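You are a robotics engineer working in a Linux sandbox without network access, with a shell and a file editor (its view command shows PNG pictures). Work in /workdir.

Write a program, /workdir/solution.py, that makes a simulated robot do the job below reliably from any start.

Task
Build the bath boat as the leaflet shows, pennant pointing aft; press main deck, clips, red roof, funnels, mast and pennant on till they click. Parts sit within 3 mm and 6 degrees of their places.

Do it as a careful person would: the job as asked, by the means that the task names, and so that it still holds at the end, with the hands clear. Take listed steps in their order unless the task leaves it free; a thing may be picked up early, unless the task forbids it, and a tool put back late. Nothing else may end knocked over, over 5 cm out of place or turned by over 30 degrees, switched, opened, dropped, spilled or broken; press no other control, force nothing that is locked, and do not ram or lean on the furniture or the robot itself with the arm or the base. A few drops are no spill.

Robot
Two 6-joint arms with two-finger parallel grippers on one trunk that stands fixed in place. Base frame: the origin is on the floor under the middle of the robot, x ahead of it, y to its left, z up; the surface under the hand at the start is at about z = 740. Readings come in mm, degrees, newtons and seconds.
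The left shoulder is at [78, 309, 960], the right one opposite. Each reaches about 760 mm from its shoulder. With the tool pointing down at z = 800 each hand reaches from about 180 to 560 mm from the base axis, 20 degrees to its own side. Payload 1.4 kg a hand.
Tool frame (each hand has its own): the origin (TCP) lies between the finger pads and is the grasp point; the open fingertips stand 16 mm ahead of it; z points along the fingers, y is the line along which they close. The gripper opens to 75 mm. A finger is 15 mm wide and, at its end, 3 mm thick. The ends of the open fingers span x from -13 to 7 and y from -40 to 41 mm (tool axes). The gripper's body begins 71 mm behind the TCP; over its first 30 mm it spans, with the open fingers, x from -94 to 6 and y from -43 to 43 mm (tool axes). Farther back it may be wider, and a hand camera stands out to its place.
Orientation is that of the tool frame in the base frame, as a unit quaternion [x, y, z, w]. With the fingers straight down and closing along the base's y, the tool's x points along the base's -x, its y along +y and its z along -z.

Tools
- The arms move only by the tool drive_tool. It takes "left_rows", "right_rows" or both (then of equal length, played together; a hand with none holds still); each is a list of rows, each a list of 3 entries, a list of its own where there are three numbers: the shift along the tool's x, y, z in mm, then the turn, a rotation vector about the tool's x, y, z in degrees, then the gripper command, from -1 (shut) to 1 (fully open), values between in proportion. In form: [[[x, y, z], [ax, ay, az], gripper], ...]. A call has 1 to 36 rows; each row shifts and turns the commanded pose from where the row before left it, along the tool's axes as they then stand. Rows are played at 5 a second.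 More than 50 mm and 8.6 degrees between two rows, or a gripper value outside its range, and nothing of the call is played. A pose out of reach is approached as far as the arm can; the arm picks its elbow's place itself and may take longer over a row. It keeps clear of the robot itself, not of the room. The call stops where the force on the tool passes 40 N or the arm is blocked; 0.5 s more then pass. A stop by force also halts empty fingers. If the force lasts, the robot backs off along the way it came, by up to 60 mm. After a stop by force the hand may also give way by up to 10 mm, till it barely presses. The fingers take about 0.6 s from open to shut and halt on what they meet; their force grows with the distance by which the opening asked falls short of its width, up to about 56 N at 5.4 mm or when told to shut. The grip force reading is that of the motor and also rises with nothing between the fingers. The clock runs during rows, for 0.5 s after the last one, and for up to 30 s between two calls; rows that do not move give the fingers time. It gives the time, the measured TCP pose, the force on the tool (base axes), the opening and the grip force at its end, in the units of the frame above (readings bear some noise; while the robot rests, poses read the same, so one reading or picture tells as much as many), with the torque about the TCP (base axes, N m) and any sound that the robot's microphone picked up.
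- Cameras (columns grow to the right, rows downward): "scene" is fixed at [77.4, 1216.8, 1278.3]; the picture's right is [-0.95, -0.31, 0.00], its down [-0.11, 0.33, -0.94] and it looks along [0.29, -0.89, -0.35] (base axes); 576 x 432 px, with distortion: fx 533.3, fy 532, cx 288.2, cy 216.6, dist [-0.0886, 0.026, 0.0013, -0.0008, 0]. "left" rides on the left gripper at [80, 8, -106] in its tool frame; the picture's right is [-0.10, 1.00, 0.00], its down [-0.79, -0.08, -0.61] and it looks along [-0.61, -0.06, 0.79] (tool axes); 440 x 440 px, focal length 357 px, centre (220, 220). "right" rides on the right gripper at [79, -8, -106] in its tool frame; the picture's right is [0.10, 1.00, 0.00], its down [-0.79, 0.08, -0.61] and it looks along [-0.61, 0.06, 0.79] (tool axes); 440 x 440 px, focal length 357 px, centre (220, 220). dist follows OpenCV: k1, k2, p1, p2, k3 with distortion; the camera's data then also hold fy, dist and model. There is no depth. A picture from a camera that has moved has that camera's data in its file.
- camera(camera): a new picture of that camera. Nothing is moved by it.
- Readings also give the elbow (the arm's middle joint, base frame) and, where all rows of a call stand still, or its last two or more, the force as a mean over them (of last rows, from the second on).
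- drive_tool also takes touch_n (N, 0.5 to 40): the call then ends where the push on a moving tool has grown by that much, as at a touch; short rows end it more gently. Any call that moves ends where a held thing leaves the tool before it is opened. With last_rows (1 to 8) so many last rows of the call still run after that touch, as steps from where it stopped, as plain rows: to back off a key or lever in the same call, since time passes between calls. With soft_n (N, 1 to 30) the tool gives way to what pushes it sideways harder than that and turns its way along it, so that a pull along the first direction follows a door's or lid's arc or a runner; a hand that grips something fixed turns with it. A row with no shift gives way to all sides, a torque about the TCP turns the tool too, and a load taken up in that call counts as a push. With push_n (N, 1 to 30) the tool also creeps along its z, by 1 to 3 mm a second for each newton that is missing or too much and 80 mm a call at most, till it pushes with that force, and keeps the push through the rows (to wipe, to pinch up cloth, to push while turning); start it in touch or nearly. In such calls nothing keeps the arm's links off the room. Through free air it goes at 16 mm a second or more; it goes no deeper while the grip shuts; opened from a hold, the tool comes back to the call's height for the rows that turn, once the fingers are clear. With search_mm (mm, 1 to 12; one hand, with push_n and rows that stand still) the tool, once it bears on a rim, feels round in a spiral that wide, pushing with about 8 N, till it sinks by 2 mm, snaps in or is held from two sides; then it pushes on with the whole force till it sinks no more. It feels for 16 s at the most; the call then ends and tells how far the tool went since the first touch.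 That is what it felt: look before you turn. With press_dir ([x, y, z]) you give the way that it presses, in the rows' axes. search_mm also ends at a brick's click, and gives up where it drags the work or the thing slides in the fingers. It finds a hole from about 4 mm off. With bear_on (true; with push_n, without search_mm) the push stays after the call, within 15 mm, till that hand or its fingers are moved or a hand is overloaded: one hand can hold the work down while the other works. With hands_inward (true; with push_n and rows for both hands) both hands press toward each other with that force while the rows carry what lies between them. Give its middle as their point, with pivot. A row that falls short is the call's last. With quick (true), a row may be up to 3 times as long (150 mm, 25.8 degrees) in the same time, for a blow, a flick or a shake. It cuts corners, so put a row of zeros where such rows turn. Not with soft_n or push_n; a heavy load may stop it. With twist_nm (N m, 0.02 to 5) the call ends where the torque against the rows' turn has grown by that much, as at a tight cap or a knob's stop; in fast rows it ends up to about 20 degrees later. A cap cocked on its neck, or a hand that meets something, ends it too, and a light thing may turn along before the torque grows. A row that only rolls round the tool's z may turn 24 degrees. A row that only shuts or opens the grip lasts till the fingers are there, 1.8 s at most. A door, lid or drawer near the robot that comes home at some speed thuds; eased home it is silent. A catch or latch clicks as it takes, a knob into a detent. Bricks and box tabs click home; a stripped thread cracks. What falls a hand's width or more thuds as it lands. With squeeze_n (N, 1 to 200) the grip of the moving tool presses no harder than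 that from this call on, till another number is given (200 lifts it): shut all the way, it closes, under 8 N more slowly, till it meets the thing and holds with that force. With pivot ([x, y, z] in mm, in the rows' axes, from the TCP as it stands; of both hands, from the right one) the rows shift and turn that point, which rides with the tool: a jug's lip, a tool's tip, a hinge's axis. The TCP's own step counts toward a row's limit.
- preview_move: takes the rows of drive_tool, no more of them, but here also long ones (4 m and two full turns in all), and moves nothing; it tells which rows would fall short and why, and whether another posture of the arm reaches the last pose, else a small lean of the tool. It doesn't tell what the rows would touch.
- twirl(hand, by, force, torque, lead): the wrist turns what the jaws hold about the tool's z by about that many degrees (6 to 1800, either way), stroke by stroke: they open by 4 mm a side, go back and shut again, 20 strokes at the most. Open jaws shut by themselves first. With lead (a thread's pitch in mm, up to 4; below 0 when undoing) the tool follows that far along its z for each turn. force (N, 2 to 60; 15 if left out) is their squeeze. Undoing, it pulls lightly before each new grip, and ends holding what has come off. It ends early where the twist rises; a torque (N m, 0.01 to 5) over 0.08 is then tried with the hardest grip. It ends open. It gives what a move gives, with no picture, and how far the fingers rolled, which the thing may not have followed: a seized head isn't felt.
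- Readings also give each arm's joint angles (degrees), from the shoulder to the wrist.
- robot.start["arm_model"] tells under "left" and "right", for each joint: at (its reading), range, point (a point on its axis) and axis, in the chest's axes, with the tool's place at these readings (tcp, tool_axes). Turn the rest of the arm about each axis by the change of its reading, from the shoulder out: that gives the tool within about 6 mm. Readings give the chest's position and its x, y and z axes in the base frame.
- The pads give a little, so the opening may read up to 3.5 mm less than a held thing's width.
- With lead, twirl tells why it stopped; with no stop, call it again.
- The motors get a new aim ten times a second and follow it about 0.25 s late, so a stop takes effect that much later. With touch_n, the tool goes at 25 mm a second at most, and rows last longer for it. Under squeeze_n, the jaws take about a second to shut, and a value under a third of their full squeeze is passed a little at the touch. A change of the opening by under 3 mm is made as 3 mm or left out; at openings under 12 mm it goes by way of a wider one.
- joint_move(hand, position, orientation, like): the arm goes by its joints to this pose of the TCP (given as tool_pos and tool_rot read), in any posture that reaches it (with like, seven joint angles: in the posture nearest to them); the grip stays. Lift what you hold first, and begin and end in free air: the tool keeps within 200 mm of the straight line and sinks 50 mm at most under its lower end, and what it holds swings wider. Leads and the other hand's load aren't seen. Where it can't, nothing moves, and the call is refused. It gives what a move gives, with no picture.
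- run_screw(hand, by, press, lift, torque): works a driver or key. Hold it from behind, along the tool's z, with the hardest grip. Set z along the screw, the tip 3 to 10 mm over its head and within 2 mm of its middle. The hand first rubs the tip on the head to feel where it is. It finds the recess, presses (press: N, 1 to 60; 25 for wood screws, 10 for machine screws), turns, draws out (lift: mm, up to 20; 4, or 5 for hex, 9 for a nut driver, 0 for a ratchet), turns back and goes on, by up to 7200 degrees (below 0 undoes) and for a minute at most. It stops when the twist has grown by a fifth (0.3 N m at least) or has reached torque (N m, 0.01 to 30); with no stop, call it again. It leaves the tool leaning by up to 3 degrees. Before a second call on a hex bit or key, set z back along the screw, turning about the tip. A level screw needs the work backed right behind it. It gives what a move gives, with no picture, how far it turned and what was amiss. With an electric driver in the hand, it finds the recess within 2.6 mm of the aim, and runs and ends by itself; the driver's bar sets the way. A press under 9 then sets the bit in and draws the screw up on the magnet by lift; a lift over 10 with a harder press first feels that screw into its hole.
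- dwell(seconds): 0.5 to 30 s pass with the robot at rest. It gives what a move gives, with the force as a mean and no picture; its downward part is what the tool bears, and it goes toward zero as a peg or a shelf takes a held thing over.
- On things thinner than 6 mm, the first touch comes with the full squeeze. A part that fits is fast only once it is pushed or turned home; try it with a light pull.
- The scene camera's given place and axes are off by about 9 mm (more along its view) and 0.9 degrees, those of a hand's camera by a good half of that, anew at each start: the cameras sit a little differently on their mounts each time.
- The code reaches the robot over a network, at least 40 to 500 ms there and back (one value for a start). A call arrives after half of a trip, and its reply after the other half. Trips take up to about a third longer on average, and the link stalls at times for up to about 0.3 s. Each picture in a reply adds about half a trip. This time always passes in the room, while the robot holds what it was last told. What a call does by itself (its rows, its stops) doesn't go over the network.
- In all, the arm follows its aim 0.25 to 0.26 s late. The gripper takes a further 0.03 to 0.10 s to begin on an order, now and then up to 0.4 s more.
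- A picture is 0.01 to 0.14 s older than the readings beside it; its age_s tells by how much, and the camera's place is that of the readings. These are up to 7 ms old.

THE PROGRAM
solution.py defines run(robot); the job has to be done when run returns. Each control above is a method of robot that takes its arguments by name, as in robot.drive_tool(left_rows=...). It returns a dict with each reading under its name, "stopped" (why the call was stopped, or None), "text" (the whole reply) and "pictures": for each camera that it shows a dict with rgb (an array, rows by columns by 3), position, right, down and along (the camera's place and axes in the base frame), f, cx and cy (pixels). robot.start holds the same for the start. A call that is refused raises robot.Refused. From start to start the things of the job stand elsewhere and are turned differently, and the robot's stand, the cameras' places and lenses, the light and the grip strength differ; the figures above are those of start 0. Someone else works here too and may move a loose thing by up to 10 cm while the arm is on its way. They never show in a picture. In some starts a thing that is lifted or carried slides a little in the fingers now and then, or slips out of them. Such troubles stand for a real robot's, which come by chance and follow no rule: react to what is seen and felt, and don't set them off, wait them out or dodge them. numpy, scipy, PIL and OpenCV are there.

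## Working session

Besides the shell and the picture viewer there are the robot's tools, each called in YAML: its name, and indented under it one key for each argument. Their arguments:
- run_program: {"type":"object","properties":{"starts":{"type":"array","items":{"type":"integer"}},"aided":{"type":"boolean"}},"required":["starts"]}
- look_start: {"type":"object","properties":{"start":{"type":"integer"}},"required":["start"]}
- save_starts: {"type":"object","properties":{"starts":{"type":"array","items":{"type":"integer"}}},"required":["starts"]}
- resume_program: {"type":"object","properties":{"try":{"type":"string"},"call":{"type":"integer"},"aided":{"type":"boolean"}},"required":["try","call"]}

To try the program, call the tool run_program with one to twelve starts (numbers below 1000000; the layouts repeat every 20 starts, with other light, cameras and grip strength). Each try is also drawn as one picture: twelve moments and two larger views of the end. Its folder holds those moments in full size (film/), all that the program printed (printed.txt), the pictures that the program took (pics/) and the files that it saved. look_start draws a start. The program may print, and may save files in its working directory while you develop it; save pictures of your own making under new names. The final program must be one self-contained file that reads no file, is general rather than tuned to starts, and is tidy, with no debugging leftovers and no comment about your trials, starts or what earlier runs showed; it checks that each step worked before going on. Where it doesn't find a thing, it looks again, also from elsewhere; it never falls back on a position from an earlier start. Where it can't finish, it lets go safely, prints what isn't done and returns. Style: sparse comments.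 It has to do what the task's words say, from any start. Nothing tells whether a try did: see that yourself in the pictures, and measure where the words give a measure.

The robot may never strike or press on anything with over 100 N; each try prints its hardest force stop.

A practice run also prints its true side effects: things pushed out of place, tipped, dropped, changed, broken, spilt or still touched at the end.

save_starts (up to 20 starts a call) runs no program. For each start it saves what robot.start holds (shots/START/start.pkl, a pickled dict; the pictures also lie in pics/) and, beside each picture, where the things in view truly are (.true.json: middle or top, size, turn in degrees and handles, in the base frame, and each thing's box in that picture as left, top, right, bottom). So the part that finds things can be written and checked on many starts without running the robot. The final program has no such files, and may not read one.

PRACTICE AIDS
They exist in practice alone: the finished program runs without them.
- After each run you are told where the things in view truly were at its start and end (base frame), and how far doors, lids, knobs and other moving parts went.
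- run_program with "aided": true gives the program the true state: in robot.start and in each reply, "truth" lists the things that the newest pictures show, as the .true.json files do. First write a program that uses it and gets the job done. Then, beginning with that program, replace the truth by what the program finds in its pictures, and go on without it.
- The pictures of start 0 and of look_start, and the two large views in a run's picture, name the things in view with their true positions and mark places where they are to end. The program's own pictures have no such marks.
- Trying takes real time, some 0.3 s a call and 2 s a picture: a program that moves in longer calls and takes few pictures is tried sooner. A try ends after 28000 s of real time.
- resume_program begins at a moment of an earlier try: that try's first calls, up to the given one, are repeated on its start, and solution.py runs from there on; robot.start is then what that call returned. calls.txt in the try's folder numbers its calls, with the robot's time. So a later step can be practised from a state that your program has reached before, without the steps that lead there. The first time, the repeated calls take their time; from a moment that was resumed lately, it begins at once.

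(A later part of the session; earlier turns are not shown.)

```bash
cd /workdir; wc -l src/*.py dev/hook.py; cat src/job.py
```

```text
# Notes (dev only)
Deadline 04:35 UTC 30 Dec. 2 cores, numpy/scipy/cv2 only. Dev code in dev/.
   95 src/geo.py
  493 src/job.py
   50 src/kin.py
  157 src/parts.py
  185 src/plan.py
  253 src/vis.py
  447 src/world.py
  103 dev/hook.py
 1783 total
from plan import *

OPEN, SHUT = 1.0, -1.0
BERTH = at(355, 45, TABLE, -90)
SPRING = 0.11  # mm per newton by which an arm yields unseen by its readings
SURVEY = {'right': [(450, -330), (600, -330), (600, -190), (450, -190)],
          'left': [(450, 430), (600, 420), (600, 290), (450, 290), (520, 80)]}
FARTHER = [(380, -80), (560, -60), (680, -250), (520, -450), (330, -420), (300, -230),
           (620, 120), (680, 350), (540, 540), (340, 500), (310, 300), (380, 120)]


class Mishap(Exception):
    pass


def grip_for(opening):
    return float(np.clip(opening / 37.5 - 1, SHUT, OPEN))


def camera_pose(picture):
    axes = np.c_[picture['right'], picture['down'], picture['along']]
    return pose(Rotation.from_matrix(axes).as_matrix(), picture['position'])


def gap_between(A, B):
    """Distance of two poses, with a degree counted as two millimetres."""
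    return norm(untwist(inv(A) @ B) * [1, 1, 1, 2, 2, 2])


class Arms:
    """Moving the hands and looking with them."""

    def __init__(self, robot):
        self.robot, self.world = robot, World()
        self.hands = list(self.world.hands.values())
        self.grips = {hand: OPEN for hand in self.hands}
        self.aims, self.clicked, self.steadying, self.grasp = {}, False, None, None
        self.note(robot.start)
        for hand in self.hands:
            hand.mount = hand.given_mount = inv(hand.read) @ camera_pose(robot.start['pictures'][hand.side])

    def note(self, reply):
        self.reply = reply
        for hand in self.hands:
            R = Rotation.from_quat(reply[hand.side + '_tool_rot']).as_matrix()
            self.world.note(hand, pose(R, reply[hand.side + '_tool_pos']))
            hand.opening = reply[hand.side + '_opening']

    def load(self, hand):
        return next((thing for thing in self.world.things if thing.parent is hand), None)

    def other(self, hand):
        return self.hands[hand is self.hands[0]]

    def call(self, control, **arguments):
        try:
            reply = getattr(self.robot, control)(**arguments)
        except self.robot.Refused as refusal:
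            raise Mishap(f'refused: {refusal}')
        self.clicked |= 'snap' in reply.get('heard', '')
        return reply

    def play(self, hand, aims, grip=None, step=40, rest=0, touching=False):
        """Move through aims in straight lines, then stand still for some rows.

        In free air a move starts from the reading; after a touch it starts from where the arm was aimed."""
        grip = self.grips[hand] = self.grips[hand] if grip is None else grip
        rows, here = [], self.aims.pop(hand, hand.read)
        for aim in aims:
            move = untwist(inv(here) @ aim)
            n = int(max(norm(move[:3]) / step, norm(move[3:]) / 8)) + 1
            shift = move[:3] / n
            for _ in range(n):
                rows.append([shift.tolist(), (move[3:] / n).tolist(), grip])
                shift = shift @ twist(move / n)[:3, :3]
            here = aim
        rows += [[[0, 0, 0], [0, 0, 0], grip]] * max(rest, not rows)
        for k in range(0, len(rows), 36):
            self.note(self.call('drive_tool', **{hand.side + '_rows': rows[k:k + 36]}))
            if self.load(hand) and hand.opening < 0.45 * self.grasp.reading - 0.5:
                self.lose(self.load(hand), 'slipped out of the fingers')
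            if self.reply['stopped']:
                return False
        if touching:
            self.aims[hand] = here
        return True

    def drive(self, hand, path=(), *arguments, **options):
        return self.play(hand, [hand.reading_for(T) for T in path], *arguments, **options)

    def lose(self, thing, why):
        self.world.put(thing, TABLE_TOP, at(*thing.pose[:2, 3], TRAY, yaw_of(thing.pose)), LOOSE)
        thing.trust, thing.placed = 0.0, False
        raise Mishap(f'the {thing.kind} {why}')

    def push(self, hand):
        return self.reply.get(hand.side + '_mean force', self.reply[hand.side + '_contact_force'])[2]

    def settle(self, hand, target, point=FINGERTIP, tolerance=0.6):
        """Put right the last millimetres of a move; a hand that meets something on the way backs off."""
        for _ in range(5):
            miss = apply(target, point) - apply(hand.pose, point)
            if self.push(hand) > 8:
                break
            if norm(untwist(inv(hand.pose) @ target)[3:]) > 1.0:
                self.drive(hand, [target])
            elif norm(miss * [1, 1, 0.4]) > tolerance:
                self.drive(hand, [pose(p=0.7 * miss) @ hand.pose])
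            else:
                break
        if self.push(hand) > 8 or gap_between(hand.pose, target) > 8:
            self.drive(hand, [raised(hand.pose, 30)], step=10)
            raise Mishap(f'the {hand.side} hand is held up')

    def unsteady(self):
        hand, self.steadying = self.steadying, None
        if hand:
            self.drive(hand, [raised(hand.pose, 45)], step=12)

    def travel(self, hand, goal):
        if hand is self.steadying:
            self.unsteady()
        load = self.load(hand)
        for _ in range(3):
            path = route(self.world, hand, goal, load)
            if not load and self.grips[hand] < OPEN and path[0][2, 3] > hand.pose[2, 3] + 20:
                self.drive(hand, path[:2])
                path = route(self.world, hand, goal)
            self.drive(hand, path, None if load else OPEN, 35 if load else 45)
            if gap_between(hand.pose, goal) < 15:
                return
            self.drive(hand, rest=4)
        raise Mishap(f'the {hand.side} arm does not get to its goal')

    def hover(self, hand, T):
        """Go to where the hand is above a pose, and above all that stands round it."""
        self.travel(hand, above(hand, raised(T, 35), ceiling(self.world, [T]), self.load(hand)))

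    def park(self, hand):
        spot = np.array([300, 1.25 * BASES[hand.side][1], 930])
        if norm(hand.pose[:3, 3] - spot) > 25:
            self.travel(hand, pose(facing(0, 5), spot))

    def picture(self, hand):
        picture = self.call('camera', camera=hand.side)['pictures'][hand.side]
        self.world.note(hand, camera_pose(picture) @ inv(hand.given_mount))
        return picture['rgb']

    def look(self, hand, suspects=()):
        """Update the world from a picture; one that lacks expected things is taken again."""
        for _ in range(2):
            view = View(self.world, hand, self.picture(hand))
            view.follow_all(suspects)
            if not any(thing.trust and thing.parent is TABLE_TOP for thing in view.missed):
                break
        view.rate()
        view.search()
        return view

    def calibrate(self, hand):
        self.drive(hand, sweep(hand.side, hand.pose, pose(facing(0, -10), (300, BASES[hand.side][1], 900))))
        shots = []
        for grip in (SHUT, 0.0, OPEN):
            self.drive(hand, grip=grip, rest=1)
            shots.append((Picture(self.picture(hand)), hand.opening))
        hand.mount, score = find_mount(hand.given_mount, shots)
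        return score

    def peer(self, hand, spot, distance=270, turn=0, suspects=()):
        """Look at a spot, if the hand is free and can: the things seen."""
        T = None if self.load(hand) else viewpoint(self.world, hand, np.r_[spot, TRAY][:3], distance, turn)
        if T is None:
            return {}
        self.park(self.other(hand))
        self.travel(hand, T)
        return self.look(hand, suspects).seen

    def nearest(self, spot):
        return min(self.hands, key=lambda hand: (bool(self.load(hand)), norm(BASES[hand.side][:2] - spot[:2])))

    def find(self, thing):
        """Look for a lost thing round the place where it was last, then over the whole table."""
        x, y = thing.centre[:2] if thing.parent else (500, 0)
        near = [(x + dx, y + dy) for dx, dy in ((0, 0), (0, 80), (0, -80), (80, 0), (-80, 0))]
        rest = sorted(SURVEY['left'] + SURVEY['right'] + FARTHER, key=lambda spot: np.hypot(spot[0] - x, spot[1] - y))
        for spot in near + rest:
            if not thing.trust:
                self.peer(self.nearest(spot), spot)
        if not thing.trust:
            raise Mishap(f'the {thing.kind} is not to be seen')

    def watch(self, hand, thing):
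        """Look, and make sure that a thing is still where it was."""
        before = thing.pose
        view = self.look(hand, [thing] * (thing is not self.world.hull))
        if thing not in view.seen and thing.parent is TABLE_TOP:
            thing.trust = 0.0
        if thing not in view.seen or gap_between(before, thing.pose) > 18:
            raise Mishap(f'the {thing.kind} is not where it was')
        return view


class Builder(Arms):
    """The steps of the job."""

    def __init__(self, robot):
        super().__init__(robot)
        self.named, self.failed = {'hull': self.world.hull}, []

    def place_for(self, step):
        return self.named[step.base].pose @ at(*step.place)

    def grip(self, thing, grasp):
        hand = grasp.hand

        def tool(lift):
            return raised(thing.pose @ grasp.hold, lift)

        self.park(self.other(hand))
        self.hover(hand, tool(0))
        self.watch(hand, thing)
        if hand.pose[2, 3] > tool(65)[2, 3]:
            self.drive(hand, [tool(45)], grip_for(grasp.opening), step=25)
            self.watch(hand, thing)
        self.drive(hand, [tool(25)], grip_for(grasp.opening), step=20, rest=1)
        self.drive(hand, [tool(0)], step=12)
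        self.look(hand, [thing] * (thing is not self.world.hull))
        if thing.trust and gap_between(hand.pose, tool(0)) < 14:
            self.settle(hand, tool(0), tolerance=1.0)
            self.drive(hand, grip=SHUT, rest=4)
        if not -4.5 < hand.opening - grasp.width < 2:
            self.let_go(hand, grasp)
            raise Mishap(f'the fingers missed the {thing.kind}')
        grasp.reading = hand.opening

    def let_go(self, hand, grasp):
        self.drive(hand, grip=grip_for(grasp.opening), rest=3, touching=True)
        self.drive(hand, [raised(hand.pose, 45)], step=15)

    def choose(self, thing, goal, spins=(0,), pressing=False):
        free = [hand for hand in self.hands if not self.load(hand)]
        grasp = plan_grasp(self.world, free, thing, GRIPS[thing.kind], goal, spins, pressing, self.failed)
        if grasp is None:
            self.peer(self.nearest(thing.centre), thing.centre, 210, 20 * (-1) ** len(self.failed), [thing])
            raise Mishap(f'there is no way to grip the {thing.kind}')
        self.failed.append(grasp)
        return grasp

    def berth(self):
        """Draw the hull to where both hands can work on it, unless it is there."""
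        world, hull = self.world, self.world.hull
        self.find(hull)
        off = untwist(inv(BERTH) @ hull.pose)
        if norm(off[:2] / [45, 28]) < 1 and abs(off[5]) < 10:
            return
        self.unsteady()
        grasp = self.choose(hull, BERTH)
        hand = grasp.hand
        self.grip(hull, grasp)
        held = inv(hull.pose) @ hand.pose
        self.drive(hand, [raised(T @ held, 1) for T in (hull.pose, BERTH)], step=15, rest=1)
        T = hand.pose @ inv(held)
        world.put(hull, TABLE_TOP, at(*T[:2, 3], TABLE, yaw_of(T)), (5, 5, 0.3, 0.2, 0.2, 3))
        self.let_go(hand, grasp)
        self.hover(hand, hull.pose @ held)
        self.watch(hand, hull)
        if gap_between(BERTH, hull.pose) > 25:
            raise Mishap('the hull is not at its berth')

    def bear_on(self, hand, thing, point, R, depth):
        """Bring the shut fingertips down on a point of the boat: the pose at which they touch."""
        def tool(lift):
            return raised(pose(R, apply(thing.pose, point) - R @ FINGER_END), lift)

        self.hover(hand, tool(0))
        self.watch(hand, self.world.hull)
        self.drive(hand, [tool(10)], SHUT, step=15, rest=2)
        self.watch(hand, self.world.hull)
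        self.settle(hand, tool(5), tolerance=0.9)
        self.drive(hand, [tool(-depth)], step=4, rest=2, touching=True)
        return tool(0)

    def steady(self, hand):
        """Hold the bow down, so that pressing on the stern's forks does not tip the boat."""
        if hand is not self.steadying:
            self.bear_on(hand, self.named['deck'], (65, 0, 4.3), facing(0, 5), 8)
            self.steadying = hand

    def make_room(self, hand, step):
        (self.steady if step.kind == 'clip' else self.park)(self.other(hand))

    def fetch(self, thing, step):
        world = self.world
        self.find(thing)
        if thing.kind == 'wheel':
            thing.local = max((thing.local @ pose(rot('y', a)) for a in range(0, 360, 60)), key=lambda T: T[2, 2])
        spins = (0,) if step.kind in SYMMETRY or 'sailor' in step.kind else (0, 30, -30, 60, -60)
        grasp = self.choose(thing, self.place_for(step), spins, step.clicks)
        hand = grasp.hand
        self.grip(thing, grasp)
        if thing.kind == 'wheel' and not thing.handled:
            world.stands = apply(at(*thing.pose[:3, 3], yaw_of(thing.pose)), CRADLE.skin)
        local, point = inv(hand.pose) @ thing.pose, apply(grasp.hold, FINGERTIP)
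        R = Rotation.align_vectors([[0, 1, 0]], [local[:3, :3] @ grasp.hold[:3, 1]])[0].as_matrix() @ local[:3, :3]
        world.put(thing, hand, hand.pose @ pose(R, apply(local, point) * [1, 0, 1] - R @ point),
                  (0.5, 0.3, 0.5, 0.8, 1.0, 0.8), hand.pose @ at(*FINGERTIP))
        self.grasp, thing.placed, thing.handled = grasp, False, True
        self.drive(hand, [raised(hand.pose, 30)], step=12)
        self.look(hand)

    def set_down(self, thing):
        hand, spot = thing.parent, free_spot(self.world, thing)
        self.park(self.other(hand))
        self.hover(hand, spot @ inv(thing.local))
        self.look(hand)
        T = spot @ inv(thing.local)
        self.drive(hand, [raised(T, 10)], step=15)
        self.drive(hand, [raised(T, -2.5)], step=3, rest=1, touching=True)
        self.world.put(thing, TABLE_TOP, spot, (3, 3, 0.5, 0.5, 0.5, 3))
        self.let_go(hand, self.grasp)

    def insert(self, thing, step):
        """Feel for the seat with light touches, press the part home if it clicks, and let go of it."""
        world, hand, spin = self.world, thing.parent, at(yaw=self.grasp.spin)

        def tool(lift):
            return raised(self.place_for(step) @ spin, lift) @ inv(thing.local)

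        def height():
            return thing.pose[2, 3] - self.place_for(step)[2, 3]

        def check():
            if thing not in self.watch(hand, world.hull).seen or margin(hand, tool(0)) < 2:
                self.set_down(thing)
                raise Mishap(f'the {step.name} is not held as it should be')

        self.make_room(hand, step)
        self.hover(hand, tool(step.depth))
        check()
        if height() > step.depth + 40:
            self.drive(hand, [tool(step.depth + 20)], step=20)
            check()
        # The wheel has end play, so a clip goes down outboard of it.
        aside = pose(p=world.hull.pose[:3, 1] * 2.5 * np.sign(step.place[1]) * (step.kind == 'clip'))
        probe, lags = max(step.depth - 6, -3), []
        self.drive(hand, [aside @ tool(step.depth + 4.5)], step=10)
        self.clicked = False
        for _ in range(14):
            check()
            shift = aside @ pose(p=next_try(thing.pose[:3, 3] - (hand.pose @ hand.mount)[:3, 3], lags))
            self.settle(hand, shift @ tool(step.depth + 2.2), thing.local[:3, 3], 0.5)
            seated, idle = raised(hand.pose, -height()), self.push(hand)
            self.drive(hand, [raised(seated, probe)], step=3, rest=2, touching=True)
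            lags.append(step.depth - height() - SPRING * (self.push(hand) - idle))
            if self.clicked or lags[-1] > 3:
                if step.kind == 'clip' and not self.clicked:
                    self.settle(hand, tool(3.5), thing.local[:3, 3], 0.7)
                    seated = raised(hand.pose, -height())
                self.drive(hand, [raised(seated, -3)], step=4, rest=2, touching=True)
                self.look(hand)
                if self.clicked or height() < min(step.depth - 2, 4.5 if step.clicks else 2.5):
                    break
            self.drive(hand, [shift @ tool(step.depth + 7)], step=5)
        else:
            self.set_down(thing)
            raise Mishap(f'the {step.name} does not go in')
        if step.clicks:
            self.press(hand, seated, self.place_for(step)[:3, 3])
        self.drive(hand, [raised(seated, min(height() + SPRING * self.push(hand), 0) - 0.5)], step=5, rest=1, touching=True)
        world.put(thing, self.named[step.base], self.place_for(step) @ spin, (0.7, 0.7, 1, 0.7, 0.7, 1))
        thing.placed = True
        world.doubt(world.hull, (1.5, 1.5, 0, 0, 0, 1))
        self.let_go(hand, self.grasp)
        self.hover(hand, seated)

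    def press(self, hand, seated, point):
        """Push harder and harder till it clicks or slides, aiming so that the soft wrist pushes straight down."""
        def level():
            return hand.pose[2, 3] + SPRING * self.push(hand)

        read, first = hand.reading_for(seated), level()
        point = apply(read @ inv(seated), point)
        for force in range(10, 54, 4):
            if self.clicked or self.push(hand) > 35 or level() < first - 4:
                break
            aims = [straining(hand.side, read, point, force, share) for share in (0.7, 0.35, 0)]
            aim = next((T for T in aims if posture(hand.side, T)[2] > 1), aims[-1])
            if not self.play(hand, [aim], step=4, rest=2, touching=True):
                break

    def tamp(self, thing, step):
        """Press on the top of a part that slid in the fingers before it clicked."""
        point = *GRIPS[thing.kind][0][0][:2], thing.shape.V[:, 2].max()
        hands = [self.grasp.hand] if step.kind == 'clip' else self.hands
        way = plan_grasp(self.world, hands, thing, [(np.array(point), 0, AROUND)], thing.pose, pressing=True)
        if way is None:
            raise Mishap(f'there is no way to press on the {step.name}')
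        hand = way.hand
        self.make_room(hand, step)
        T = self.bear_on(hand, thing, point, (thing.pose @ way.hold)[:3, :3], 3)
        self.press(hand, T, apply(T, FINGER_END))
        self.drive(hand, [raised(T, 3), raised(T, 40)], step=8)
        self.world.doubt(thing, (0.5, 0.5, 1, 0.7, 0.7, 1))
        self.world.doubt(self.world.hull, (1.5, 1.5, 0, 0, 0, 1))
        self.hover(hand, T)
        self.inspect(thing, step, hand)

    def sits(self, thing, step):
        place = self.place_for(step)
        T = inv(place) @ thing.pose
        turn = wrap(yaw_of(T), SYMMETRY.get(step.kind, 1))
        tilt = np.degrees(abs(T[2, 1])) if step.kind == 'wheel' else tilt_of(T)
        return norm(apply(T, thing.shape.centre) - thing.shape.centre) < 2.8 and np.hypot(turn, tilt) < 5

    def inspect(self, thing, step, hand):
        """Whether a part sits at its place; where the first picture leaves doubt, it is seen from other sides."""
        sightings = thing in self.look(hand, [thing]).seen
        for looker, turn in (hand, 0), (self.other(hand), 0), (hand, 35), (self.other(hand), -35):
            if sightings > 2 or sightings and self.sits(thing, step):
                break
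            sightings += thing in self.peer(looker, thing.centre, 200, turn, [thing])
        if not sightings:
            self.lose(thing, 'is not on the boat')
        return self.sits(thing, step)

    def fit_part(self, step):
        self.berth()
        spare = [thing for thing in self.world.things if thing.kind == step.kind and thing not in self.named.values()]
        thing = max(spare, key=lambda thing: (isinstance(thing.parent, (Hand, Thing)), thing.trust))
        if not isinstance(thing.parent, Hand):
            self.fetch(thing, step)
        hand = thing.parent
        self.insert(thing, step)
        sits = self.inspect(thing, step, hand)
        if sits and step.clicks and not self.clicked:
            self.tamp(thing, step)
        if not (self.clicked if step.clicks else sits):
            raise Mishap(f'the {step.name} does not sit right')
        self.named[step.name] = thing

    def persist(self, action, *arguments):
        self.failed = []
        for _ in range(7):
            try:
                action(*arguments)
                return True
            except (Mishap, np.linalg.LinAlgError) as mishap:
                print('Trouble:', mishap)
                self.unsteady()
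        return False

    def survey(self):
        for side, spots in SURVEY.items():
            for spot in spots:
                self.peer(self.world.hands[side], spot)

    def clear_hands(self):
        for hand in self.hands:
            if self.load(hand):
                self.set_down(self.load(hand))
            self.park(hand)

    def review(self):
        """Look the boat over; a loose part that has left its place counts as not fitted."""
        loose = [step for step in STEPS if step.kind in LOOSE_ON_TOP and step.name in self.named]
        seen = {}
        for hand in self.hands:
            seen.update(self.peer(hand, self.world.hull.centre + 30 * UP, 240))
        for step in loose:
            thing = self.named.pop(step.name)
            if thing in seen and self.sits(thing, step) or self.inspect(thing, step, self.nearest(thing.centre)):
                self.named[step.name] = thing

    def assemble(self):
        for _ in range(3):
            if not all(step.name in self.named or self.persist(self.fit_part, step) for step in STEPS):
                break
            self.persist(self.review)
            if len(self.named) > len(STEPS):
                break
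        self.persist(self.clear_hands)
        undone = [step.name for step in STEPS if step.name not in self.named]
        print('Not fitted: ' + ', '.join(undone) if undone else 'The boat is built.')

    def build(self):
        for hand in self.hands:
            self.persist(self.calibrate, hand)
        self.persist(self.survey)
        self.assemble()


def run(robot):
    Builder(robot).build()
```

```bash
cd /workdir; cat src/plan.py src/parts.py
```

```text
from world import *


PALM = np.array([[-94, -65, -200], [10, 65, -54]])
LENS = np.array([[-22, -22, -28], [22, 22, 4]])


def raised(T, by):
    return pose(p=(0, 0, by)) @ T


def facing(heading, pitch):
    return rot('z', heading) @ rot('y', -pitch) @ DOWN


def box_gap(points, low, high):
    return np.maximum(np.subtract(low, points), np.subtract(points, high)).max(1)


def lowest(hand, T, opening=75, load=None):
    """Height of the lowest point of the gripper at pose T, and of its load."""
    corners = np.array([[5.1, 3, 16], [-2.7, 3, 16], [8, 4, 13], [-94, 24, -52], [10, 24, -54]]) + [0, opening / 2, 0]
    lens = apply(hand.mount, list(product(*LENS.T)))
    carried = [apply(load.local, load.shape.V)] if load else []
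    return apply(T, np.vstack([corners, corners * [1, -1, 1], lens, *carried]))[:, 2].min()


def clearance(hand, T, points, opening, closed):
    """Least distance to the points and to the table, as the fingers at pose T close from one opening to another.

    What is far from the fingertips is known less well and counts as nearer."""
    floor = lowest(hand, T, opening)
    p = apply(inv(T), points[points[:, 2] > floor - 30])
    x, y, z = p[:, 0], np.abs(p[:, 1]), p[:, 2]
    far, outer = np.interp(z, FINGER[:, 0], FINGER[:, 2]), np.interp(z, FINGER[:, 0], FINGER[:, 4])
    slant = np.interp(z, (-46, -30), (0.4, 0.74))
    fingers = np.max([z - 16, x - 8.5, (far - x) * slant, closed / 2 - y, (y - opening / 2 - outer) * 0.95], 0)
    gaps = np.min([fingers, box_gap(p, *PALM), box_gap(apply(inv(hand.mount), p), *LENS)], 0)
    return np.min(gaps - np.clip(0.07 * (norm(p - FINGERTIP) - 40), 0, 4), initial=floor - TRAY)


def obstacles(world, near, without=()):
    things = [t for t in world.known() if t not in without and not isinstance(t.parent, Hand)]
    points = np.vstack([world.stands] + [apply(t.pose, t.shape.skin) for t in things])
    return points[norm(points - near[:3, 3]) < 190]


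def ceiling(world, way):
    """A height above all that stands near a way or might have been pushed onto it."""
    tops, spots = [TRAY + (50 if all(thing.trust for thing in world.things) else 90)], np.array(way)[:, :2, 3]
    for thing in world.known():
        if not isinstance(thing.parent, Hand) and norm(spots - thing.centre[:2]).min() < 170 + thing.shape.radius:
            tops.append(apply(thing.pose, thing.shape.V)[:, 2].max())
    return max(tops) + 12


def margin(hand, T):
    return posture(hand.side, hand.reading_for(T))[2]


def bearing(side, point):
    x, y = np.subtract(point[:2], BASES[side][:2])
    return np.degrees(np.arctan2(y, x))


def sweep(side, start, end):
    """Poses from one to the other, on an arc about the arm's base and without a turn past the wrist's stop."""
    base = BASES[side]

    def polar(T):
        x, y, z = T[:3, 3] - base
        heading = bearing(side, T[:3, 3])
        R = rot('z', -heading) @ T[:3, :3] @ DOWN
        lean = Rotation.from_matrix(R @ rot('z', -yaw_of(R))).as_rotvec(degrees=True)
        return np.r_[np.hypot(x, y), z, heading, yaw_of(R), lean]

    def cartesian(q):
        R = Rotation.from_rotvec(q[4:], degrees=True).as_matrix() @ rot('z', q[3]) @ DOWN
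        return at(*base, q[2]) @ pose(R, (q[0], 0, q[1]))

    a, b = polar(start), polar(end)
    n = int(max(norm(start[:3, 3] - end[:3, 3]) / 30, norm((b - a)[3:]) / 12)) + 1
    return [cartesian(a + (b - a) * k / n) for k in range(1, n + 1)]


def above(hand, T, height, load=None):
    """The pose, raised till hand and load are above a height and leaned about the fingertips as the arm needs."""
    tip, best = apply(T, FINGERTIP), (-np.inf, T)
    heading = rot('z', bearing(hand.side, tip))
    for lean in (0, 4, -4, 8, -8, 14, -14, 20, 28, 36, 45):
        R = heading @ rot('y', -lean) @ heading.T
        leaned = pose(R, tip - R @ tip) @ T
        leaned = raised(leaned, max(height - lowest(hand, leaned, hand.opening if load else 75, load), 0))
        best = max(best, (margin(hand, leaned), leaned), key=lambda option: option[0])
        if best[0] > 4:
            break
    return best[1]


def route(world, hand, goal, load=None):
    """Straight up, over everything, and down to the goal."""
    way = [hand.pose, *sweep(hand.side, hand.pose, goal)]
    height = ceiling(world, way)
    path = [above(hand, T, height, load) for T in way]
    climb = [raised(hand.pose, 30)] if path[0][2, 3] > hand.pose[2, 3] + 40 else []
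    return [*climb, *path, goal] if path[-1][2, 3] > goal[2, 3] + 3 else [*climb, *path[:-1], goal]


def viewpoint(world, hand, spot, distance, turn=0):
    """A pose from which a spot shows just below the fingers, or None."""
    for farther, pitch in product((0, 30, 60, 90), range(10, 50, 5)):
        R = facing(bearing(hand.side, spot) + turn, pitch)
        T = pose(R, spot - R @ apply(hand.mount, (distance + farther) * unit(np.array([0, -0.32, 1]))))
        if margin(hand, T) > 10 and lowest(hand, T) > ceiling(world, [T]):
            return T
    return None


def next_try(sight, lags):
    """Where to feel for a seat next.

    A picture is least sure along the line of sight. A part that stopped lower than its seat's rim is
    taken to be that much nearer on this line; the tries spiral round the place that follows from it."""
    if not lags:
        return np.zeros(3)
    along, k = unit(sight * [1, 1, 0]), len(lags) - 1
    middle = np.clip(np.median(lags) * norm(sight[:2]) / abs(sight[2]), -2.5, 2.5) * (0.6 if k else 1)
    u, v, _ = np.sqrt(k) * rot('z', 137.5 * k + 42.5)[0]
    return (middle + 0.85 * u) * along + 0.5 * v * np.cross(UP, along)


def free_spot(world, thing):
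    """A place on the bare table between the trays where a held part can stand."""
    hand, others = thing.parent, [t for t in world.known() if t is not thing]
    points = np.vstack([world.stands] + [apply(t.pose, t.shape.skin[::7]) for t in others])[:, :2]

    def merit(T):
        room = norm(points - apply(T, thing.shape.V[::9])[:, None, :2]).min()
        return min(room, 60) + 3 * min(margin(hand, T @ inv(thing.local)), 20)

    spots = product((300, 460, 490, 520), (-50, 0, 50, 100, 150), (-90, -70, -110, 90, 0, 180))
    return max((at(x, y, TABLE - thing.shape.V[:, 2].min(), yaw) for x, y, yaw in spots), key=merit)


class Grasp:
    def __init__(self, hand, hold, width, spin, cost):
        self.hand, self.hold, self.width, self.spin, self.cost = hand, hold, width, spin, cost
        self.opening, self.reading = min(width + 14, 75), 0.0

    def resembles(self, other):
        return self.hand is other.hand and norm(untwist(inv(self.hold) @ other.hold)) < 12


def plan_grasp(world, hands, thing, grips, goal, spins=(0,), pressing=False, failed=()):
    """The best way for one of the hands to hold a thing both where it is and where it is to go."""
    riders = [other for other in world.known() if other.rests_on(thing)]
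    others = obstacles(world, thing.pose, [thing]), obstacles(world, goal, riders)
    options = []
    for rank, (point, width, headings) in enumerate(grips):
        for heading, pitch, hand in product(headings, range(-5, 50, 5), hands):
            R = facing(heading, pitch)
            hold = pose(R, point - R @ FINGERTIP)
            room = posture(hand.side, thing.pose @ hold)[2]
            for spin in spins if room > 0 else ():
                T = goal @ at(yaw=spin) @ hold
                least = min(room, posture(hand.side, T)[2])
                if least > 0:
                    cost = min(rank, 1) + abs(pitch - 8) / 15 + 75 / (least + 4) + 2 * bool(spin) + abs(spin) / 60
                    cost += pressing * 4 * np.abs(give(hand.side, T, goal[:3, 3])[3:]).sum()
                    options.append(Grasp(hand, hold, width, spin, cost))
    best = None
    for grasp in sorted(options, key=lambda grasp: grasp.cost):
        if best and grasp.cost > best.cost:
            break
        hand, tools = grasp.hand, (thing.pose @ grasp.hold, goal @ at(yaw=grasp.spin) @ grasp.hold)
        if min(margin(hand, raised(T, by)) for T in tools for by in (0, 45)) < 5:
            continue
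        if pressing and margin(hand, straining(hand.side, tools[1], goal[:3, 3], 30)) < 2:
            grasp.cost += 3
        grasp.gap = min(clearance(hand, raised(T, by), points, grasp.opening, grasp.width - 3) + 5 * (by > 0)
                        for T, points in zip(tools, others) for by in (0, 20))
        grasp.cost += 0.6 * max(6 - grasp.gap, 0) + 2 * sum(map(grasp.resembles, failed))
        if grasp.gap > 0.5 and (best is None or grasp.cost < best.cost):
            best = grasp
    return best
from vis import *

TABLE, TRAY = 740.0, 744.6
LYING = pose(rot('x', 90))


def boat_outline(*starboard):
    half = np.array(starboard, float) * [1, -1]
    return np.vstack([half, half[::-1] * [1, -1]])


def inset(outline, by):
    n = unit(np.roll(outline, -1, 0) - outline)[:, ::-1] * [-1, 1]
    m = np.roll(n, 1, 0)
    return outline + by * (n + m) / (1 + (n * m).sum(1))[:, None]


def hull_shape():
    rim = boat_outline((-99.9, 55), (53.9, 55), (99, 44), (129, 25), (141, 8))
    walls = [(5.9, 0), (0, 33.8), (0, 44), (2.4, 44), (2.4, 33), (2.8, 32.5), (8.2, 5)]
    solids = [loft([level(inset(rim, by), z) for by, z in walls], ['red'] + ['white'] * 3 + ['red'] * 3)]
    for x, length, width in ((-53.8, 55.2, 43.2), (33, 71, 37.5)):
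        solids.append(loft([level(rectangle(length - by, width - by, x), z)
                            for by, z in ((0, 5), (0, 11.8), (5.4, 11.8), (5.4, 5))], 'red', closed=True))
    for y in (40, -40):
        for aft, fore, top in ((-141.8, -132.8, 41.7), (-132.8, -123, 25.5), (-123, -99.9, 41.7)):
            solids.append(box(fore - aft, 10, 16.3, top, 'red', (aft + fore) / 2, y))
    return Shape(*solids)


def deck_shape():
    edge = boat_outline((-116.8, 50.8), (32.9, 50.8), (76.8, 40.1), (105.4, 21.9), (116.1, 6.7))
    rings = [lathe([(14.4, 4.3), (14.4, 9.2), (11.8, 9.2), (11.8, 4.3)], 'tan', x, y, closed=True)
             for x, y in ((-98.2, 28.4), (-98.2, -28.4), (65, 0))]
    pegs = [lathe([(r, 4.3), (r, top)], 'tan', x, y, sides=16)
            for x, y, r, top in ((33, 28, 4.8, 15.4), (33, -28, 4.8, 15.4), (98, 0, 3.3, 14.5))]
    return Shape(loft([level(edge, 0), level(edge, 4.3)], 'tan'),
                 box(68.2, 41.2, 4.3, 19.7, 'tan', -32, bevel=1.3), *rings, *pegs)


def wheel_shape():
    return Shape(*[lathe([(21.9, z), (21.9, z + 3.2)], 'yellow', place=LYING, sides=32) for z in (-33, 29.8)],
                 *[box(3, 41.8, -29.8, 29.8, 'yellow', place=LYING @ at(yaw=a)) for a in (0, 60, 120)],
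                 lathe([(4, -46.8), (4, 46.8)], 'steel', place=LYING, sides=12))


def sailor_shape(colour):
    return Shape(lathe([(10.5, 0), (11.1, 16.3), (10.2, 23), (6, 27.1)], colour),
                 lathe([(6, 27.1), (8.5, 32.3), (7.9, 39.5)], 'skin'),
                 lathe([(9.6, 39.5), (9.6, 42.1), (6, 44.8)], 'white'))


def house_shape(length, width, height, sill, lintel, side_panes, end_panes):
    """Panes are given as their width and the places of their middles."""
    return Shape(box(length, width, 0, height, 'white', bevel=0.5),
                 *[box(side_panes[0], width + 0.2, sill, lintel, 'glass', x=x) for x in side_panes[1]],
                 *[box(length + 0.2, end_panes[0], sill, lintel, 'glass', y=y) for y in end_panes[1]])


def stack(colour, *steps):
    bottoms = [0] + [top for _, top in steps]
    return [lathe([(r, z), (r, top)], colour) for (r, top), z in zip(steps, bottoms)]


SHAPES = {
    'hull': hull_shape(),
    'deck': deck_shape(),
    'wheel': wheel_shape(),
    'motor': Shape(box(48, 36, 0, 22.6, 'green', bevel=3), lathe([(11.5, 22.6), (11.5, 23.4)], 'white')),
    'ballast': Shape(box(61.4, 30.1, 0, 19.7, 'steel', bevel=1.5)),
    'clip': Shape(box(25.4, 11.9, 7.3, 17, 'black', bevel=1.2), box(7.8, 9.4, 0, 7.3, 'black')),
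    'cabin': house_shape(76.6, 48.7, 30.9, 9.4, 22.6, (9.9, np.arange(-2, 3) * 13.75), (14.4, (-10.2, 10.2))),
    'sun deck': Shape(box(83.4, 55.6, 0, 12.2, 'blue', bevel=1), box(27, 27, 12.2, 21.5, 'blue', 20.2, bevel=0.6),
                      lathe([(6.7, 12.2), (6.7, 24.3)], 'blue', -21.8)),
    'life ring': Shape(lathe([(13.8, 0), (16.3, 2.5), (16.3, 6.7), (13.8, 9.2), (10.2, 9.2), (7.7, 6.7),
                              (7.7, 2.5), (10.2, 0)], 'orange', closed=True)),
    'wheelhouse': house_shape(35.5, 35.5, 27, 9.2, 18.3, *[(9.8, (-6.9, 6.9))] * 2),
    'roof': Shape(box(42.3, 42.3, 0, 12, 'red', bevel=0.5)),
    'orange sailor': sailor_shape('orange'),
    'green sailor': sailor_shape('green'),
    'blue sailor': sailor_shape('blue'),
    'mast': Shape(*stack('brown', (7.8, 12.4), (5.8, 69.8), (3.2, 82.4))),
    'funnel': Shape(lathe([(10, 0), (10, 36), (10, 46), (10, 56)], ['yellow', 'red', 'yellow', 'yellow']),
                    lathe([(5.5, 56), (5.5, 65.4)], 'yellow')),
    'pennant': Shape(lathe([(7, 0), (7, 18.1), (5.1, 20.3)], 'pink'),
                     loft([level([[-6, 2.5], [-6, 19.2], [-33, 11.3]], z) for z in (-1.5, 1.5)], 'pink', place=LYING)),
    'crown': Shape(lathe([(12.3, 0), (12.3, 13.4), (6, 13.4), (6, 0)], 'black', closed=True)),
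}

CRADLE = Shape(*[box(24, 12, -30, 12, 'tray', 0, y) for y in (40, -40)])

# Turns about the upright axis that leave a part looking the same; the parts not listed are round.
SYMMETRY = {'hull': 360, 'deck': 360, 'sun deck': 360, 'pennant': 360, 'wheelhouse': 90, 'roof': 90,
            'wheel': 180, 'motor': 180, 'ballast': 180, 'clip': 180, 'cabin': 180}
LOOSE_ON_TOP = ('life ring', 'orange sailor', 'green sailor', 'blue sailor', 'crown')
STAND_HEIGHT = {'hull': TABLE, 'wheel': 774.4, 'clip': 747.0}

# The leaflet's steps: name, kind, what carries it, its place there, how deep it engages, whether it clicks.
Step = namedtuple('Step', 'name kind base place depth clicks')
STEPS = [Step(*step) for step in (
    ('motor', 'motor', 'hull', (-53.8, 0, 5), 7, False),
    ('ballast', 'ballast', 'hull', (33, 0, 5), 7, False),
    ('deck', 'deck', 'hull', (20.8, 0, 34.8), 9, True),
    ('wheel', 'wheel', 'hull', (-127.9, 0, 29.6), 17, False),
    ('port clip', 'clip', 'hull', (-127.9, 40, 34.5), 8.5, True),
    ('starboard clip', 'clip', 'hull', (-127.9, -40, 34.5), 8.5, True),
    ('cabin', 'cabin', 'deck', (-32, 0, 4.3), 16, False),
    ('sun deck', 'sun deck', 'cabin', (0, 0, 24.8), 6.2, False),
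    ('life ring', 'life ring', 'sun deck', (-21.8, 0, 12.2), 12, False),
    ('wheelhouse', 'wheelhouse', 'sun deck', (20.2, 0, 12.2), 9.5, False),
    ('roof', 'roof', 'wheelhouse', (0, 0, 20.8), 6.2, True),
    ('orange sailor', 'orange sailor', 'deck', (65, 0, 4.3), 4.9, False),
    ('green sailor', 'green sailor', 'deck', (-98.2, 28.4, 4.3), 4.9, False),
    ('blue sailor', 'blue sailor', 'deck', (-98.2, -28.4, 4.3), 4.9, False),
    ('mast', 'mast', 'deck', (98, 0, 4.3), 10, True),
    ('port funnel', 'funnel', 'deck', (33, 28, 4.3), 11, True),
    ('starboard funnel', 'funnel', 'deck', (33, -28, 4.3), 11, True),
    ('pennant', 'pennant', 'mast', (0, 0, 69.8), 12.5, True),
    ('port crown', 'crown', 'port funnel', (0, 0, 56), 9.5, False),
    ('starboard crown', 'crown', 'starboard funnel', (0, 0, 56), 9.5, False),
)]

# Ways to hold a part: where the fingertips go, the width there, and the headings of the hand in the part's frame.
ALONG, ACROSS, AROUND = (90, -90), (0, 180), tuple(range(-180, 180, 15))
GRIPS = {
    'hull': [((-98.6, 0, 33), 8, ALONG), ((-98.7, 0, 40.3), 2.4, ALONG),
             *[((x, y, 40.3), 2.4, ACROSS) for x in (0, -45) for y in (53.8, -53.8)]],
    'motor': [((0, 0, 10), 47.6, ALONG), ((0, 0, 10), 35.6, ACROSS)],
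    'ballast': [((0, 0, 10), 61.4, ALONG), ((0, 0, 10), 30.1, ACROSS)],
    'deck': [((-32, 0, 8), 67.6, ALONG), ((-12, 0, 8), 40.8, ACROSS)],
    'wheel': [((0, 0, 10), 3, ALONG)],
    'clip': [((0, y, 10), 25.4, ALONG) for y in (0, 3.5, -3.5)],
    'cabin': [((0, 0, 13), 48.7, ACROSS)],
    'sun deck': [((20, 0, 15), 26.6, ALONG), ((0, 0, 4), 55.3, ACROSS)],
    'life ring': [((0, 0, 2.8), 32.6, AROUND)],
    'wheelhouse': [((0, 0, 12), 35.5, ALONG + ACROSS)],
    'roof': [((0, 0, 3.5), 42.3, ALONG + ACROSS)],
    'mast': [((0, 0, z), 11.6, AROUND) for z in (32, 48)],
    'funnel': [((0, 0, z), 20, AROUND) for z in (24, 38)],
    'pennant': [((0, 0, 4), 14, (0, 15, -15, 180, 165, -165))],
    'crown': [((0, 0, 3), 24.8, AROUND)],
    **{colour + ' sailor': [((0, 0, 9), 22, AROUND)] for colour in ('orange', 'green', 'blue')},
}

FINGERTIP, FINGER_END = np.array([0.5, 0.0, 16.0]), np.array([3.2, 0.0, 16.0])
# Sections of a finger in the tool frame: z, near x, far x, inner y, outer y.
FINGER = np.array([[-66, 8.8, -92, 3.0, 22.0], [-53, 8.8, -92, 2.8, 22.0], [-46, 8.8, -68, 2.6, 19.5],
                   [-36, 8.8, -49, 2.0, 15.2], [-24, 8.8, -39.4, 1.5, 10.2], [-12, 8.3, -28.4, 0.7, 6.1],
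                   [-2, 8.4, -19.7, 0.1, 4.3], [6, 8.3, -12.7, -0.1, 3.0], [13, 8.0, -5.3, -0.2, 2.0],
                   [16, 5.1, -2.7, 0.1, 1.8]])


def gripper_shape(opening):
    fingers = [loft([level(np.array([[far, inner], [near, inner], [near, outer], [far, outer]])[::s] * [1, s]
                           + [0, s * opening / 2], z) for z, near, far, inner, outer in FINGER], 'finger')
               for s in (1, -1)]
    return Shape(*fingers, box(104, 150, -100, -64, 'finger', -42))
```

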